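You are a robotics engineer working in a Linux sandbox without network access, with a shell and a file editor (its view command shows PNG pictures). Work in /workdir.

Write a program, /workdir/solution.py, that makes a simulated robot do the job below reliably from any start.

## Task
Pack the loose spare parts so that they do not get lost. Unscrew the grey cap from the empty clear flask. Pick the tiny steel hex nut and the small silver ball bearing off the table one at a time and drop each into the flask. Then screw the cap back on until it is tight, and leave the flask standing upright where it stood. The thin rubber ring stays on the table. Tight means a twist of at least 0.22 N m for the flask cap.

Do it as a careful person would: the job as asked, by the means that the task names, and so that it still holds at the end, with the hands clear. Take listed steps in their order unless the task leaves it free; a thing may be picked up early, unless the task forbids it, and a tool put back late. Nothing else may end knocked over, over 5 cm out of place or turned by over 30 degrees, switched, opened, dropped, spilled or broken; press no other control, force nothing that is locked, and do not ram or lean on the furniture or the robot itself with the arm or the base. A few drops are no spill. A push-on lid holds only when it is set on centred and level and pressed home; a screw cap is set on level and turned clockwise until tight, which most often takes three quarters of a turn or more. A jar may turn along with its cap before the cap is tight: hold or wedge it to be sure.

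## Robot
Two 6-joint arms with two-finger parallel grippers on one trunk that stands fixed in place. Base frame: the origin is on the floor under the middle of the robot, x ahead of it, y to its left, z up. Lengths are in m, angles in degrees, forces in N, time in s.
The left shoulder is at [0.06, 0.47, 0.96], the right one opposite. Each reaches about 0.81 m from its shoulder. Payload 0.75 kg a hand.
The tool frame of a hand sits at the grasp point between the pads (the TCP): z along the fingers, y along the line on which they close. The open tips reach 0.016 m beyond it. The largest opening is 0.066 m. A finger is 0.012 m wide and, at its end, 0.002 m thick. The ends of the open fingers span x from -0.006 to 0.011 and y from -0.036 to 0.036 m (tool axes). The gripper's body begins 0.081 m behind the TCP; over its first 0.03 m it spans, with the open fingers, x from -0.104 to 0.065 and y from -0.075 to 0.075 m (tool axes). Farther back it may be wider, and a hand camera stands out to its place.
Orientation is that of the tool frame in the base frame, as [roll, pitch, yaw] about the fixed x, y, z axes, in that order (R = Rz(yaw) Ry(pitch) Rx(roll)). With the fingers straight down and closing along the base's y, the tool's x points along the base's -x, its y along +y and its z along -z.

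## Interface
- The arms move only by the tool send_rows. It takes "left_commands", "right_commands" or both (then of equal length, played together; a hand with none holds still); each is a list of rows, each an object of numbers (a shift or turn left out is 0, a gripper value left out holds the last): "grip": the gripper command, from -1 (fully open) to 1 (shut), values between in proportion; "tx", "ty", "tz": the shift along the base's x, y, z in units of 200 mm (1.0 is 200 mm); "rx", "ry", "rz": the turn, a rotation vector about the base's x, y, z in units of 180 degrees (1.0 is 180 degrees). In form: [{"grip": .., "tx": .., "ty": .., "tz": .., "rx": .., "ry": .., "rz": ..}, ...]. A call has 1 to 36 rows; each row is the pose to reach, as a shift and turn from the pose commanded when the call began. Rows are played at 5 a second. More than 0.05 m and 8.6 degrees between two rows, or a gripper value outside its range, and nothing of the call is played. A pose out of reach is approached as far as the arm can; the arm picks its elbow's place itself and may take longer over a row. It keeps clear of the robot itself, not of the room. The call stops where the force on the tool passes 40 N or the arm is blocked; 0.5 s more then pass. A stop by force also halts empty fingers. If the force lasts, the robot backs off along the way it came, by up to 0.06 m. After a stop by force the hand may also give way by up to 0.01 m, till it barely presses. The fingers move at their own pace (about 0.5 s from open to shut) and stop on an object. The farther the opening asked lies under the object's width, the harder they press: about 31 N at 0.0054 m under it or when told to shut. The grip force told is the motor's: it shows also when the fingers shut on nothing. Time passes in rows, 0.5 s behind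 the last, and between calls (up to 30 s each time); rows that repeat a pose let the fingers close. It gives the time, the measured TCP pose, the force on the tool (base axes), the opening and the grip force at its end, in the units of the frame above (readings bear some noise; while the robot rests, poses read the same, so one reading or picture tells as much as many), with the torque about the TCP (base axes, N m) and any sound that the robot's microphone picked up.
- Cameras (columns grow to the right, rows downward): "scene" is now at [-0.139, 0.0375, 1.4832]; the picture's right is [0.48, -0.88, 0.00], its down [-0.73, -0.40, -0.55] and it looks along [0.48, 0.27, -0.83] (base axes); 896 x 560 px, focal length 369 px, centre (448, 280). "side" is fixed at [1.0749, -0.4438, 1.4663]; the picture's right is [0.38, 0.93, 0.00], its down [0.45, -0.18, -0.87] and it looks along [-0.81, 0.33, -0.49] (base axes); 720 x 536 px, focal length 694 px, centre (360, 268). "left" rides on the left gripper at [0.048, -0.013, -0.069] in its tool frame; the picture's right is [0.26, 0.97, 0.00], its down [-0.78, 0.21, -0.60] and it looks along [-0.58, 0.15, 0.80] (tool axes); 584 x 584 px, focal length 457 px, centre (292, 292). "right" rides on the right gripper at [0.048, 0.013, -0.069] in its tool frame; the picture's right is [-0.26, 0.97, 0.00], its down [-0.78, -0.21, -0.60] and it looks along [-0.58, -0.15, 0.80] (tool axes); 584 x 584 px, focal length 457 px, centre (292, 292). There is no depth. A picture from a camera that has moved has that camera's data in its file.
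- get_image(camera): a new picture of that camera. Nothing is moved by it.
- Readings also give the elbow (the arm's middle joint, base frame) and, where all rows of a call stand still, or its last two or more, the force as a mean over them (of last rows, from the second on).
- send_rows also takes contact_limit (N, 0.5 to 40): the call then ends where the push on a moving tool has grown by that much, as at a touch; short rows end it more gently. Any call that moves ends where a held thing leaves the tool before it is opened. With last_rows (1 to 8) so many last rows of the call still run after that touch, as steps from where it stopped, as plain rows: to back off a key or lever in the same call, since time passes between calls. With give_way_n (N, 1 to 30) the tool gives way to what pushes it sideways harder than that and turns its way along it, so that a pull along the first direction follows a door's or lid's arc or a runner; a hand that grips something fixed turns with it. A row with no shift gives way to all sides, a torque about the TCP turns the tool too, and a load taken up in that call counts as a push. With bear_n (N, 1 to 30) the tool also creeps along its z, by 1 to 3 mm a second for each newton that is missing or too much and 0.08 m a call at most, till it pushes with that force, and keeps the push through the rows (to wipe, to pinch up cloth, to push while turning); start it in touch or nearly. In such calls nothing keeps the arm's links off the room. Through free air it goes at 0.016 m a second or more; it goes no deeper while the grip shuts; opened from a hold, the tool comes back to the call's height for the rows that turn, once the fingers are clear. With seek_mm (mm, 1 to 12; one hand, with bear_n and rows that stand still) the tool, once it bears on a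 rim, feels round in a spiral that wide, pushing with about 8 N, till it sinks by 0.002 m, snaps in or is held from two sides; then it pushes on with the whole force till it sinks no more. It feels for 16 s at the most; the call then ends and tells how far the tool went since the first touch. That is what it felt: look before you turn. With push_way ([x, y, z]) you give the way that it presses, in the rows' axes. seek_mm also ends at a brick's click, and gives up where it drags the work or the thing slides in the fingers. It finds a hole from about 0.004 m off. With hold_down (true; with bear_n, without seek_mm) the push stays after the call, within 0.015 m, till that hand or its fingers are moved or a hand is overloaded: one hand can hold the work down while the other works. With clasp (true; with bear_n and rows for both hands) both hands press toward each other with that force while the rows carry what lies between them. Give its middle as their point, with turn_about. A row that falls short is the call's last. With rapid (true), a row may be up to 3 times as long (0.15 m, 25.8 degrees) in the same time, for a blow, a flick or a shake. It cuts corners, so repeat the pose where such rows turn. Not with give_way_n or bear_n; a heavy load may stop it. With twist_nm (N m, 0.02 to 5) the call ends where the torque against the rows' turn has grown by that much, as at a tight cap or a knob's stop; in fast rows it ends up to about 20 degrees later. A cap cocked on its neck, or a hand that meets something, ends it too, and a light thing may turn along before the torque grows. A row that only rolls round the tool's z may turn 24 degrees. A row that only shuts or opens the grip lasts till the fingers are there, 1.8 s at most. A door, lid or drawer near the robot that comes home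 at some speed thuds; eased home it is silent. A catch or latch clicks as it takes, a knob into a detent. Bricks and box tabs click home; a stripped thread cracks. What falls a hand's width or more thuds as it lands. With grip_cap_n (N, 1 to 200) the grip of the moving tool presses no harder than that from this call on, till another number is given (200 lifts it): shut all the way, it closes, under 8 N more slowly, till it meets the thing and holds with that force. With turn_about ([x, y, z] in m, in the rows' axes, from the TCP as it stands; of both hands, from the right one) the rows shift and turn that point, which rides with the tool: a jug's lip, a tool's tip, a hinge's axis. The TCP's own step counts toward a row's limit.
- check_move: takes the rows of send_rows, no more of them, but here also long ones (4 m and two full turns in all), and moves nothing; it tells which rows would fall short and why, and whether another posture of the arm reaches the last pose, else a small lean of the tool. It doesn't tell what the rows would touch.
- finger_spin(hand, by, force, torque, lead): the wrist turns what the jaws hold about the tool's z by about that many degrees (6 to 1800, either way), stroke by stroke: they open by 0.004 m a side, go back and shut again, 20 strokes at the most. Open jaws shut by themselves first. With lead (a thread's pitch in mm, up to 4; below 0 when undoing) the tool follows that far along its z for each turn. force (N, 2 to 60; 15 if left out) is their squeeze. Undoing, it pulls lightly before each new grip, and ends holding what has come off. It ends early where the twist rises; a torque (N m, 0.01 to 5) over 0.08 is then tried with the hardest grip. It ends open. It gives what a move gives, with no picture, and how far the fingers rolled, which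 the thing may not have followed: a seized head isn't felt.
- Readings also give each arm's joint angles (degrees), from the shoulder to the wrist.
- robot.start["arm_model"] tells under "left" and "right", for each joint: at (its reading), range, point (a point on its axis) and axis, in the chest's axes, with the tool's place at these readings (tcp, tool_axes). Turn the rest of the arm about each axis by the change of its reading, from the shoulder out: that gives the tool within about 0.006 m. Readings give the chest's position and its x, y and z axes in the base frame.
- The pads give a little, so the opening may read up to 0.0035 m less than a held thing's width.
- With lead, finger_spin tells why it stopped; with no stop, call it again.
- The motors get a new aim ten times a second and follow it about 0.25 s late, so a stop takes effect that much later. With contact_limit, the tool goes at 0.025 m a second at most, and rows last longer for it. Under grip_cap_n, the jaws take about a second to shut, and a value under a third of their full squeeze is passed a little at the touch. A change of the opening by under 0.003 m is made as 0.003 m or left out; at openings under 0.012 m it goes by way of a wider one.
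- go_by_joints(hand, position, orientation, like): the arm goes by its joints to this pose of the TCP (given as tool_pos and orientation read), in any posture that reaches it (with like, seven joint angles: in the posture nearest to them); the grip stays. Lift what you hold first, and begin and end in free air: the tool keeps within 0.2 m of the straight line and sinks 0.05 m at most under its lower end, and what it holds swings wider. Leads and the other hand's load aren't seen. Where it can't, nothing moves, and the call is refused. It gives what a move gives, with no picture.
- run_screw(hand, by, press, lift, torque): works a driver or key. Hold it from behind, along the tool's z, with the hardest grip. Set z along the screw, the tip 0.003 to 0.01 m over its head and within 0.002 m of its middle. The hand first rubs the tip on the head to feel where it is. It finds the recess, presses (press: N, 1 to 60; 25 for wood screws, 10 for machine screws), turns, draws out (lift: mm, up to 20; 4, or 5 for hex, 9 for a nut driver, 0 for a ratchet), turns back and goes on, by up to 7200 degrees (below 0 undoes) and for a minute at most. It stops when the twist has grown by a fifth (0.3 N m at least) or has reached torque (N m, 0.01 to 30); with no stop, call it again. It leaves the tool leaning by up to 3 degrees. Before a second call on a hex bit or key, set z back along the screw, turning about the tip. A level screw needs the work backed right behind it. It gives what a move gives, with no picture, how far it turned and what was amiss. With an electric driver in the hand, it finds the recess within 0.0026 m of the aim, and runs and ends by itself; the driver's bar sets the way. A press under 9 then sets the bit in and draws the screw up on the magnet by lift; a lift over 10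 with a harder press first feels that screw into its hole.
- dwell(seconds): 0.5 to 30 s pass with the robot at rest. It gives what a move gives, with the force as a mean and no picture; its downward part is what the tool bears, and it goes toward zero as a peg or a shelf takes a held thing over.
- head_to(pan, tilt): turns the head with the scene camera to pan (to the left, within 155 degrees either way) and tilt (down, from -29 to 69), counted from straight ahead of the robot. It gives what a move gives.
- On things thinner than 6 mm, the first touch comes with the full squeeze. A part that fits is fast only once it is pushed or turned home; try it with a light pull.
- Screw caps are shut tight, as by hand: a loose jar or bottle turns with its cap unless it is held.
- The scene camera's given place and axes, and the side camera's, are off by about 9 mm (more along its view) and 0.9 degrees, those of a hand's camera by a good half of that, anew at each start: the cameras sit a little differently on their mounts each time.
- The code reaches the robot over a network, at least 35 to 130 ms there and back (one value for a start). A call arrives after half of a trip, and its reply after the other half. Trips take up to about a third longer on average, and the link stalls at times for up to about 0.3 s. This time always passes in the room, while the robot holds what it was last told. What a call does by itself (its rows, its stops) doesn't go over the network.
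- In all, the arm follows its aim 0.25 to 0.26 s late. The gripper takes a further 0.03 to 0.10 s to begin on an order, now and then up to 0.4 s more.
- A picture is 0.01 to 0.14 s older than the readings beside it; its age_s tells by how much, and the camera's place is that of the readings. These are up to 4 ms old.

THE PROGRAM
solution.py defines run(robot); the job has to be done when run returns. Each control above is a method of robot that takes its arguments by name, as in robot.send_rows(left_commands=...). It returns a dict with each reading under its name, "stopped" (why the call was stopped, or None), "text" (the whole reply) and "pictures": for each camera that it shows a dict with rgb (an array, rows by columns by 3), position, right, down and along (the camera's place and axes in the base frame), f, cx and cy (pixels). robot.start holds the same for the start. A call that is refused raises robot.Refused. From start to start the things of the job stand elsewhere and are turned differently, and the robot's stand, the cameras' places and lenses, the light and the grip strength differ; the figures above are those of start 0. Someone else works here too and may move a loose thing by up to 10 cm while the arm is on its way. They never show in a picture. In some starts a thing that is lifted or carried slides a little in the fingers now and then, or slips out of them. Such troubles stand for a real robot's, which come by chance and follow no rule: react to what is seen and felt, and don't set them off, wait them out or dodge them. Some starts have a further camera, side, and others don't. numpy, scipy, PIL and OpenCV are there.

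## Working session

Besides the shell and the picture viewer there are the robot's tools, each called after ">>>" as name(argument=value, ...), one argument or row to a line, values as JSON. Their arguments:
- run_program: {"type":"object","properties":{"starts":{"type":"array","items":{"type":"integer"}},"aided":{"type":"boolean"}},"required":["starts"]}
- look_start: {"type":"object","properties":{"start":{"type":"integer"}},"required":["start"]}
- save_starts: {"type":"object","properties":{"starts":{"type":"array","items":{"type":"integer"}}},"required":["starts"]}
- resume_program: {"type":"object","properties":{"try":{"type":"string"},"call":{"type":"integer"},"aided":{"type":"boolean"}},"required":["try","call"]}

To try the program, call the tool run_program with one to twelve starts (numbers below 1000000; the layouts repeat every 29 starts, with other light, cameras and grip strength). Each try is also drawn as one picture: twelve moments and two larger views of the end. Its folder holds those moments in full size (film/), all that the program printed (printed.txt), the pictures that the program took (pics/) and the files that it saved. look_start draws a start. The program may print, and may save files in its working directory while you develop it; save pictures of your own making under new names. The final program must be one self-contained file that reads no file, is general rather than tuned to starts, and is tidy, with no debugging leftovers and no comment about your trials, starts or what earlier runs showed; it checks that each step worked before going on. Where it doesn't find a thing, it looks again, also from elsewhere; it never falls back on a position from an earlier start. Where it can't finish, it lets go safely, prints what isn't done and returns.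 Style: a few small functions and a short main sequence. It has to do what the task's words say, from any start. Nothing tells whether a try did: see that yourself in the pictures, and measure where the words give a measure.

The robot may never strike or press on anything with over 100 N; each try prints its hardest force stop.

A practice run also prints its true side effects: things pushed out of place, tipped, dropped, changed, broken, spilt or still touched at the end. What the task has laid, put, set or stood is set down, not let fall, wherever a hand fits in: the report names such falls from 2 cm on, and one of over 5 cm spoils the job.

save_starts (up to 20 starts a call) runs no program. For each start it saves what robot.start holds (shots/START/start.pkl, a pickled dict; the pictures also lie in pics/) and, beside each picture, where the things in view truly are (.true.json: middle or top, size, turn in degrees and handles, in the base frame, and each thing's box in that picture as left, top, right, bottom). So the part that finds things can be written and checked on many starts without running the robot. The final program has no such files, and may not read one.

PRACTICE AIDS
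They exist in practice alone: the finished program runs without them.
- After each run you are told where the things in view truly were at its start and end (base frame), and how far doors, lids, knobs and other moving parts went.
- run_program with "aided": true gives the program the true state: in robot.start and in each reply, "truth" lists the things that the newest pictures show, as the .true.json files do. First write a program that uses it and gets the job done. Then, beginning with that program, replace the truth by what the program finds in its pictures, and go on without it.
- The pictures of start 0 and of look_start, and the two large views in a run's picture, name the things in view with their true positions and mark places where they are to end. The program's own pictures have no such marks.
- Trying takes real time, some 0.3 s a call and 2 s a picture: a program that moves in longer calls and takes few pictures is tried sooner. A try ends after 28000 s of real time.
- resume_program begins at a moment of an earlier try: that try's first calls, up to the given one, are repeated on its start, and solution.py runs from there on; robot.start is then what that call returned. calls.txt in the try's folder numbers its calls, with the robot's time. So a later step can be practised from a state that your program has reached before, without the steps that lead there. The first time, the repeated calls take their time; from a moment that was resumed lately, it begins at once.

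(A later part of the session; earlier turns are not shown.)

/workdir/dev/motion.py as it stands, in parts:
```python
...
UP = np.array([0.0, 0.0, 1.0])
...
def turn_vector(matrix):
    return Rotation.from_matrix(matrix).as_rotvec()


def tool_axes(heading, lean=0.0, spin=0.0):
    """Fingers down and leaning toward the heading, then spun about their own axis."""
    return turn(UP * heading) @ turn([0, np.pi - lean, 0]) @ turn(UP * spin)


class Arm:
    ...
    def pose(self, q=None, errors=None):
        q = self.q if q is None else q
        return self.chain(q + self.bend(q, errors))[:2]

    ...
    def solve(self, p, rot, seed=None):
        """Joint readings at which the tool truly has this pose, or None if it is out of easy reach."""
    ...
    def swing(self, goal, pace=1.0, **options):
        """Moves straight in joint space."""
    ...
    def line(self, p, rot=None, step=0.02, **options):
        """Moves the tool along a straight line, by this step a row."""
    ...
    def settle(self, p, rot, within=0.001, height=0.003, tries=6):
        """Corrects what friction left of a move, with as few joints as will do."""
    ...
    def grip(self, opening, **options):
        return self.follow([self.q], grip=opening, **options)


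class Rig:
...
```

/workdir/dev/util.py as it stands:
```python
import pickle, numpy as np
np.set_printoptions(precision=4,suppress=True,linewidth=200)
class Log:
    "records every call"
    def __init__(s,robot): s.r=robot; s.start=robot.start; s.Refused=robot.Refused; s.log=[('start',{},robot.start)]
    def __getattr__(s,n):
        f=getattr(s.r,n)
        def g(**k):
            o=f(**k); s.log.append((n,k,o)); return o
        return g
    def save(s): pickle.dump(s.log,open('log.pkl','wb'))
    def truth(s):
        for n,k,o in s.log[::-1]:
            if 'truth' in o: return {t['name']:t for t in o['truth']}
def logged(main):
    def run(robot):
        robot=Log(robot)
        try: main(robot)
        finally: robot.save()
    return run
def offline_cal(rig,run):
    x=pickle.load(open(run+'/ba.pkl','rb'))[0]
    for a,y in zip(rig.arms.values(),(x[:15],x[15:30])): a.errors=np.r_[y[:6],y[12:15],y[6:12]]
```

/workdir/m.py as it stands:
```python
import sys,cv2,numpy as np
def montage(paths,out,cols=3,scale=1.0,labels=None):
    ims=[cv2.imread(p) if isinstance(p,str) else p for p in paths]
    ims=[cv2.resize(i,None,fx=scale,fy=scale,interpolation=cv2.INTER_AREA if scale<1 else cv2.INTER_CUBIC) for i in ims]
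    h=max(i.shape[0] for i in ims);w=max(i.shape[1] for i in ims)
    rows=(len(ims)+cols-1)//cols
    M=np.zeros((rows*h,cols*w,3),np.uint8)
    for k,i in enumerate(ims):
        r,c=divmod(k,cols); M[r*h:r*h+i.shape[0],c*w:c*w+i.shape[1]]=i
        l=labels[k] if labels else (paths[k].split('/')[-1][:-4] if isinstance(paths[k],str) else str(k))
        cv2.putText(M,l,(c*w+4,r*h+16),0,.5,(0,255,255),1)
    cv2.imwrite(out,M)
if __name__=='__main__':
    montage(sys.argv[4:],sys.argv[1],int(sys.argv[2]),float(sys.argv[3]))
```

View /workdir/v/a.png

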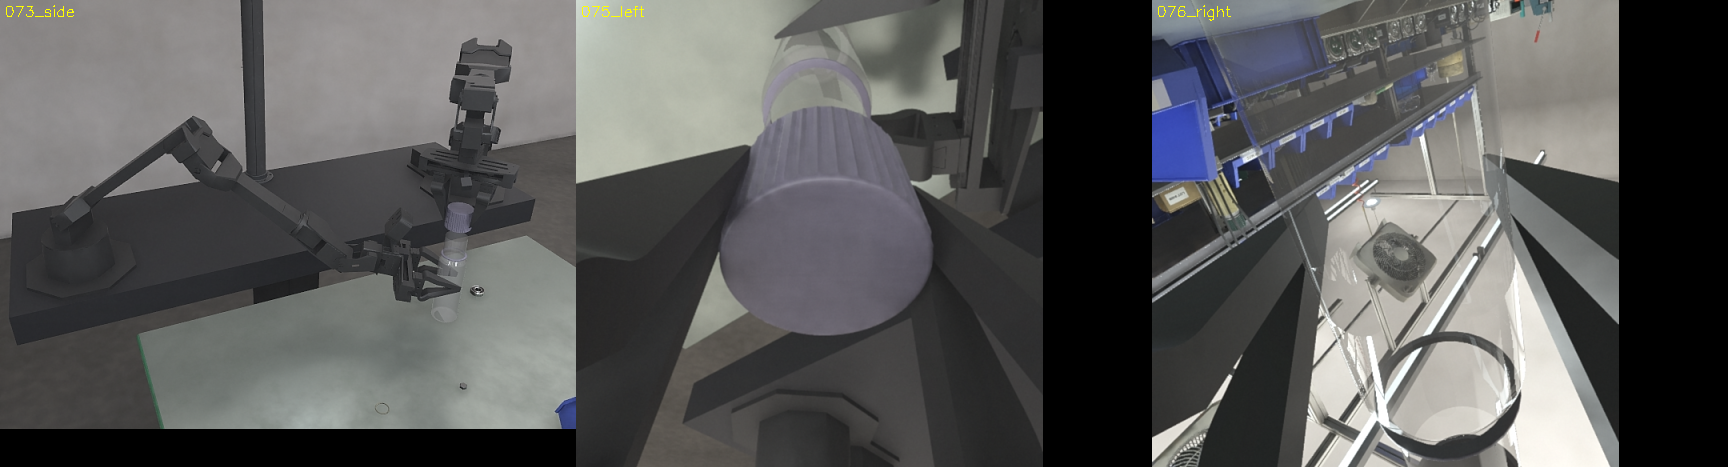

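```bash
cd /workdir; python3 -c "
import cv2
a=cv2.imread('runs/007_start0/pics/080_side.png')[120:480,330:720]; b=cv2.imread('runs/006_start0/pics/062_side.png')[120:480,330:720]
cv2.imwrite('v/a.png',cv2.resize(cv2.convertScaleAbs(cv2.hconcat([a,b]),alpha=1.6),None,fx=2,fy=2,interpolation=cv2.INTER_CUBIC))"; sed -n 56,66p runs/007_start0/calls.txt
```

```text
56 86.9 s get_image
57 87.9 s send_rows
58 88.0 s get_image
59 89.8 s send_rows
60 89.8 s get_image
61 89.9 s get_image
62 90.0 s get_image
63 96.8 s send_rows
64 99.4 s send_rows
65 99.5 s get_image
```

View /workdir/v/a.png

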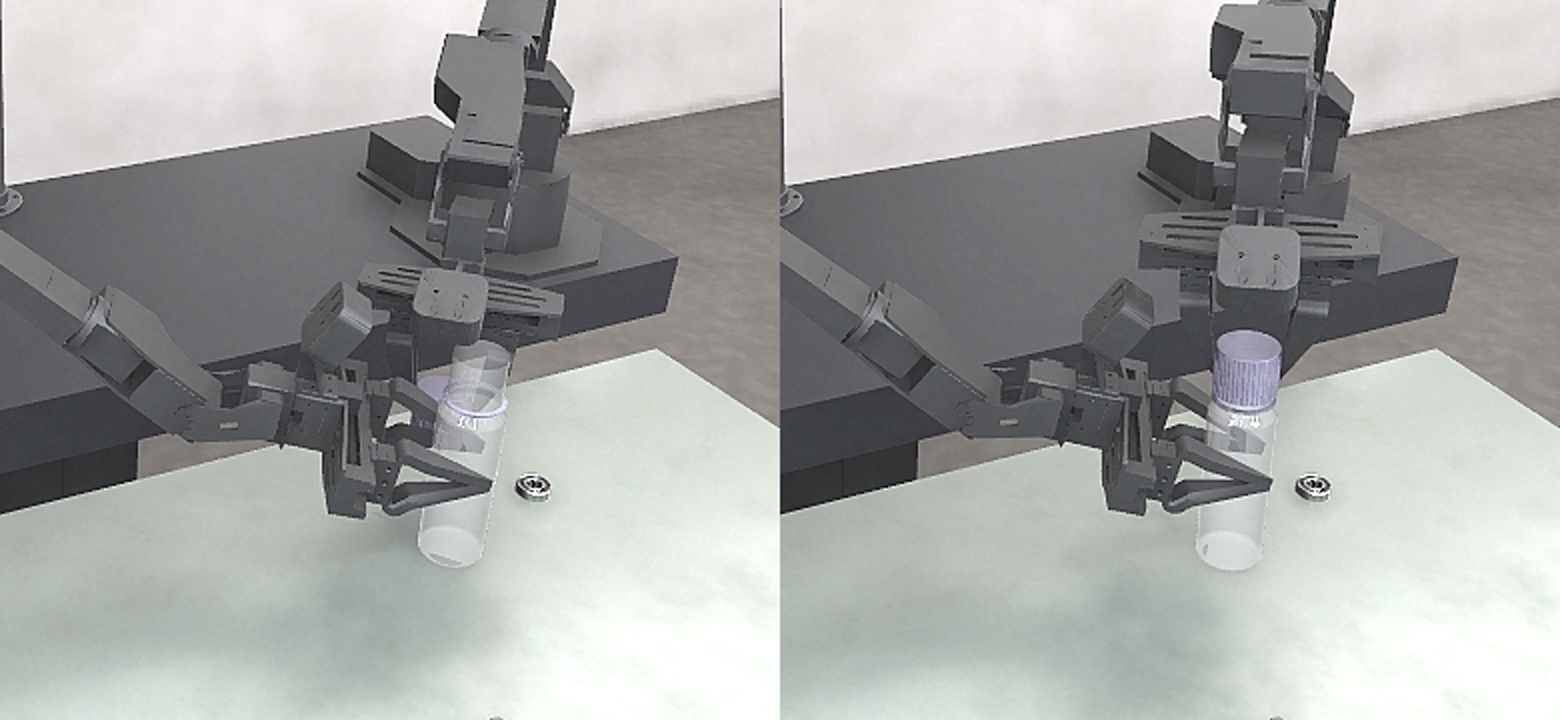

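```bash
cd /workdir; cat >> dev/util.py <<'E'
def resumed(robot,run):
    if 'arm_model' not in robot.start: robot.start['arm_model']=pickle.load(open(run+'/log.pkl','rb'))[0][2]['arm_model']
E
cat > solution.py <<'E'
import sys; sys.path.insert(0,'/workdir/dev')
from motion import *
from util import *
@logged
def run(robot):
    print('arm_model' in robot.start); resumed(robot,'/workdir/runs/007_start0')
    rig=Rig(robot); offline_cal(rig,'/workdir/runs/004_start0'); W,H=rig.arms['left'],rig.arms['right']
    OFF=np.array([-.0038,-.0015,-.002])
    def head(a,p): return np.arctan2(*(p-a.shoulder)[1::-1])
    def show(tag,a,p=None,R=None):
        p1,R1=a.pose(); print(len(robot.log)-1,tag,a.side,p1,'err mm',None if p is None else ((p1-p)*1e3).round(1),None if R is None else np.degrees(turn_vector(R1@R.T)).round(1),'w',a.width,'F',a.force,'tw %.2f'%a.twist)
    def truth(cam='side'):
        robot.get_image(camera=cam); t=robot.truth(); print('   ',[(k[-5:],v['centre'],v['yaw'],v['tilt']) for k,v in t.items() if k[-5:] in('flask','k cap','l nut','aring')])
    p,_=W.pose(); D=np.array([.52,.27,.798+.0235]); R3=tool_axes(head(W,D),0,0)
    W.swing(W.solve(np.r_[D[:2],p[2]+.01],R3,W.q*[1,1,1,1,1,0])); W.line(D+UP*.02,R3); W.settle(D+UP*.02,R3); show('over',W,D,R3)
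    W.line(D-UP*.004,R3,step=.005); show('down',W,D,R3); truth(); W.grip(.066,rest=2); W.line(D+UP*.06,R3); truth('left')
    W.line(D+UP*.22,R3)
    M=np.array([.432,.141,.974])+OFF
    for up,back,lean,spin in [(.08,.0,0,0),(.04,0,0,0),(.04,0,0,90),(.02,0,20,0)]:
        R=tool_axes(head(W,M),np.radians(lean),np.radians(spin)); W.swing(W.solve(M+UP*up,R)); show('look',W,M+UP*up,R); truth('left')
    W.line(M+[0,.1,.12],R); robot.head_to(pan=8,tilt=45); truth('scene')
    p,R=H.pose(); H.grip(.066,rest=3); truth(); H.line(p-R[:,2]*.07,R,step=.01); truth('right'); H.line(p-R[:,2]*.1+UP*.2,R); truth('scene')
    H.swing(H.solve(np.array([.3,-.3,1.1]),tool_axes(.6)))
    for name,X,lean,op in [('nut',np.array([.592,.061,.8]),25,.03),('bearing',np.array([.399,.247,.8]),0,.046)]:
        X=X+OFF; R=tool_axes(head(W,X),np.radians(lean),0 if lean else np.radians(-90)); tip=np.array([.006*(lean>0),0,.016]); P=X-R@tip
        W.swing(W.solve(np.r_[P[:2]-R[:2,2]*.3,1.06],R)); W.line(P+UP*.1-R[:,2]*.03,R,grip=op); truth('left'); W.line(P+UP*.03,R); W.settle(P+UP*.03,R); truth('left')
        W.line(P+UP*.008,R,step=.006); W.settle(P+UP*.008,R); show(name,W,P,R); truth('left')
        W.line(P-UP*.002,R,step=.004); show(name,W,P,R); truth('left')
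        W.grip(0,rest=3); show('grip',W,P,R); truth('left')
        W.line(P+UP*.03,R,step=.008); show('lift',W,P,R); truth('left')
        p=W.pose()[0]; W.line(np.r_[p[:2]-R[:2,2]*.2,1.03],R)
        R=tool_axes(head(W,M),np.radians(lean)); P=M+UP*.004-R@tip
        W.swing(W.solve(P+UP*.04,R)); truth('left'); W.line(P+UP*.01,R,step=.008); W.settle(P+UP*.005,R); show('drop',W,P,R); truth('left')
        o=W.grip(op,rest=3); print(o['text'][-200:]); truth('left'); W.line(P+UP*.07,R); truth('left')
    truth('scene'); truth()
E
```

```text
(no output)
```

>>> resume_program(
  try="007_start0",
  call=59,
  aided=true,
)

```text
start 0: the program ran to its end; ended at 191 s after 81 calls; force stops 0; side effects: none; picture: runs/008_start0/film.png
truly, at the start (base frame, m): water flask middle [0.466, 0.112, 0.887], turned -174.0 degrees; small ball bearing middle [0.399, 0.247, 0.804], turned -53.0 degrees; steel nut middle [0.592, 0.061, 0.802], turned 111.0 degrees; flask cap middle [0.466, 0.112, 0.959], turned -174.0 degrees
truly, at the end (base frame, m): water flask middle [0.432, 0.139, 0.887], turned -171.0 degrees; small ball bearing middle [0.437, 0.142, 0.808], turned 97.0 degrees; steel nut middle [0.418, 0.136, 0.806], turned -178.0 degrees; flask cap middle [0.526, 0.272, 0.818], turned -24.0 degrees; o-ring middle [0.58, -0.081, 0.801], turned -90.0 degrees
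[ 1.2 -0.3  7. ] tw -0.05
    [('flask', [0.432, 0.142, 0.887], -170.0, 0), ('aring', [0.399, 0.247, 0.804], -53.0, 0), ('l nut', [0.428, 0.143, 0.806], 106.0, 0), ('k cap', [0.526, 0.272, 0.818], -24.0, 0)]
63 bearing left [0.3956 0.2458 0.8142] err mm [0.4 0.3 0.2] [-0.1 -0.1  0. ] w 0.0469 F [ 3.  -0.4 15.2] tw -0.01
    [('flask', [0.432, 0.142, 0.887], -170.0, 0), ('aring', [0.399, 0.247, 0.804], -53.0, 0), ('l nut', [0.428, 0.143, 0.806], 106.0, 0), ('k cap', [0.526, 0.272, 0.818], -24.0, 0)]
65 grip left [0.3941 0.2466 0.814 ] err mm [-1.1  1.1  0. ] [ 0.2 -0.1 -0.3] w 0.0264 F [ 3.4  0.  17.3] tw 0.09
    [('flask', [0.432, 0.142, 0.887], -170.0, 0), ('aring', [0.399, 0.247, 0.804], -53.0, 0), ('l nut', [0.428, 0.143, 0.806], 106.0, 0), ('k cap', [0.526, 0.272, 0.818], -24.0, 0)]
67 lift left [0.3948 0.2454 0.8404] err mm [-0.4 -0.1 26.4] [0.2 0.4 0.3] w 0.0264 F [  3.2  -2.4 -10. ] tw 0.05
    [('flask', [0.432, 0.142, 0.887], -170.0, 0), ('aring', [0.399, 0.246, 0.83], -52.0, 0), ('l nut', [0.428, 0.143, 0.806], 106.0, 0), ('k cap', [0.526, 0.272, 0.818], -24.0, 0)]
    [('flask', [0.432, 0.142, 0.887], -170.0, 0), ('aring', [0.432, 0.139, 1.021], -147.0, 1), ('l nut', [0.428, 0.143, 0.806], 106.0, 0), ('k cap', [0.526, 0.272, 0.818], -24.0, 0)]
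74 drop left [0.4277 0.1402 0.9974] err mm [-0.5  0.7  5.4] [ 0.   0.2 -0.1] w 0.0264 F [-0.7 -0.2 -8.6] tw 0.02
    [('flask', [0.432, 0.142, 0.887], -170.0, 0), ('aring', [0.432, 0.14, 0.987], -147.0, 1), ('l nut', [0.428, 0.143, 0.806], 106.0, 0), ('k cap', [0.526, 0.272, 0.818], -24.0, 0)]
eft joints allow a turn about the tool's z of: [170.0, -170.0]
chest position: [0.0, -0.0, 0.96]
chest axes: [[1.0, 0.0, 0.0], [0.0, 1.0, 0.0], [0.0, 0.0, 1.0]]
head pan, tilt: [8.0, 45.0]
heard: thud
    [('flask', [0.432, 0.139, 0.887], -171.0, 0), ('aring', [0.437, 0.142, 0.808], 97.0, 0), ('l nut', [0.418, 0.136, 0.806], -178.0, 0), ('k cap', [0.526, 0.272, 0.818], -24.0, 0)]
    [('flask', [0.432, 0.139, 0.887], -171.0, 0), ('aring', [0.437, 0.142, 0.808], 97.0, 0), ('l nut', [0.418, 0.136, 0.806], -178.0, 0), ('k cap', [0.526, 0.272, 0.818], -24.0, 0)]
    [('flask', [0.432, 0.139, 0.887], -171.0, 0), ('aring', [0.437, 0.142, 0.808], 97.0, 0), ('l nut', [0.418, 0.136, 0.806], -178.0, 0), ('k cap', [0.526, 0.272, 0.818], -24.0, 0)]
    [('flask', [0.432, 0.139, 0.887], -171.0, 0), ('aring', [0.437, 0.142, 0.808], 97.0, 0), ('l nut', [0.418, 0.136, 0.806], -178.0, 0), ('k cap', [0.526, 0.272, 0.818], -24.0, 0)]
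```

```bash
cd /workdir; R=runs/008_start0; grep -v "^    " $R/printed.txt | cut -c1-170; ls $R/pics/*.png | xargs -n1 basename | tr '\n' ' '; python3 m.py v/a.png 4 0.8 $(ls $R/pics/*_left.png | grep -v 000_ | head -12);  python3 m.py v/b.png 4 0.8 $(ls $R/pics/*_left.png | grep -v 000_ | tail -n +13)
```

```text
True
4 over left [0.52   0.2708 0.8396] err mm [ 0.   0.8 18.1] [-0.4 -0.2 -0.2] w 0.0416 F [-17.4   6.4   0.5] tw -0.02
5 down left [0.5206 0.2715 0.8214] err mm [ 0.6  1.5 -0.1] [ 0.1 -0.3 -0.2] w 0.0416 F [-2.4  2.1 12.3] tw 0.04
11 look left [0.4264 0.1404 1.048 ] err mm [-1.8  0.9 -4. ] [ 0.5  0.4 -0.1] w 0.0657 F [ 16.6 -13.3   5. ] tw -0.02
13 look left [0.4275 0.1396 1.0091] err mm [-0.7  0.1 -2.9] [ 0.3  0.2 -0.3] w 0.0657 F [ 20.6 -17.2   5.3] tw -0.01
15 look left [0.4281 0.1406 1.0132] err mm [-0.1  1.1  1.2] [-0.3 -0.2  0.4] w 0.0657 F [ 0.1  0.1 -6.8] tw -0.02
17 look left [0.4284 0.1405 0.9923] err mm [0.2 1.  0.3] [ 0.2 -0.1  0.1] w 0.0657 F [ 15.4 -13.    2.3] tw -0.02
38 nut left [0.5863 0.0608 0.8206] err mm [-0.8  0.5  5.5] [-0.1 -0.1  0.2] w 0.0297 F [ 3.6 -0.8  4.3] tw -0.03
40 nut left [0.5888 0.0589 0.8179] err mm [ 1.6 -1.4  2.9] [-0.5 -0.8 -0.1] w 0.0297 F [0.4 0.8 5.7] tw -0.12
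42 grip left [0.5887 0.059  0.8174] err mm [ 1.5 -1.3  2.4] [-0.5 -0.8 -0.1] w 0.0106 F [-18.8  14.2   3.8] tw 0.03
44 lift left [0.5852 0.0602 0.8439] err mm [-2.  -0.1 28.9] [ 0.4 -0.1 -0.1] w 0.0106 F [ 1.2 -0.5 -7.9] tw -0.01
50 drop left [0.4266 0.1402 0.9973] err mm [-0.7 -0.2  4.3] [-0.  -0.1 -0.1] w 0.0106 F [ 0.8 -1.6  6.8] tw -0.11
eft joints allow a turn about the tool's z of: [170.0, -170.0]
chest position: [0.0, -0.0, 0.96]
chest axes: [[1.0, 0.0, 0.0], [0.0, 1.0, 0.0], [0.0, 0.0, 1.0]]
head pan, tilt: [8.0, 45.0]
heard: thud
61 bearing left [0.3949 0.2463 0.8221] err mm [-0.3  0.8  8.1] [ 0.  -0.   0.1] w 0.0465 F [ 1.2 -0.3  7. ] tw -0.05
63 bearing left [0.3956 0.2458 0.8142] err mm [0.4 0.3 0.2] [-0.1 -0.1  0. ] w 0.0469 F [ 3.  -0.4 15.2] tw -0.01
65 grip left [0.3941 0.2466 0.814 ] err mm [-1.1  1.1  0. ] [ 0.2 -0.1 -0.3] w 0.0264 F [ 3.4  0.  17.3] tw 0.09
67 lift left [0.3948 0.2454 0.8404] err mm [-0.4 -0.1 26.4] [0.2 0.4 0.3] w 0.0264 F [  3.2  -2.4 -10. ] tw 0.05
74 drop left [0.4277 0.1402 0.9974] err mm [-0.5  0.7  5.4] [ 0.   0.2 -0.1] w 0.0264 F [-0.7 -0.2 -8.6] tw 0.02
eft joints allow a turn about the tool's z of: [170.0, -170.0]
chest position: [0.0, -0.0, 0.96]
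chest axes: [[1.0, 0.0, 0.0], [0.0, 1.0, 0.0], [0.0, 0.0, 1.0]]
head pan, tilt: [8.0, 45.0]
heard: thud
081_side.png 084_left.png 088_left.png 090_left.png 093_left.png 095_left.png 099_scene.png 101_side.png 103_right.png 106_scene.png 111_left.png 116_left.png 119_left.png 122_left.png 124_left.png 126_left.png 130_left.png 133_left.png 135_left.png 137_left.png 141_left.png 143_left.png 145_left.png 147_left.png 150_left.png 152_left.png 156_left.png 160_left.png 162_left.png 164_left.png 165_scene.png 166_side.png 
```

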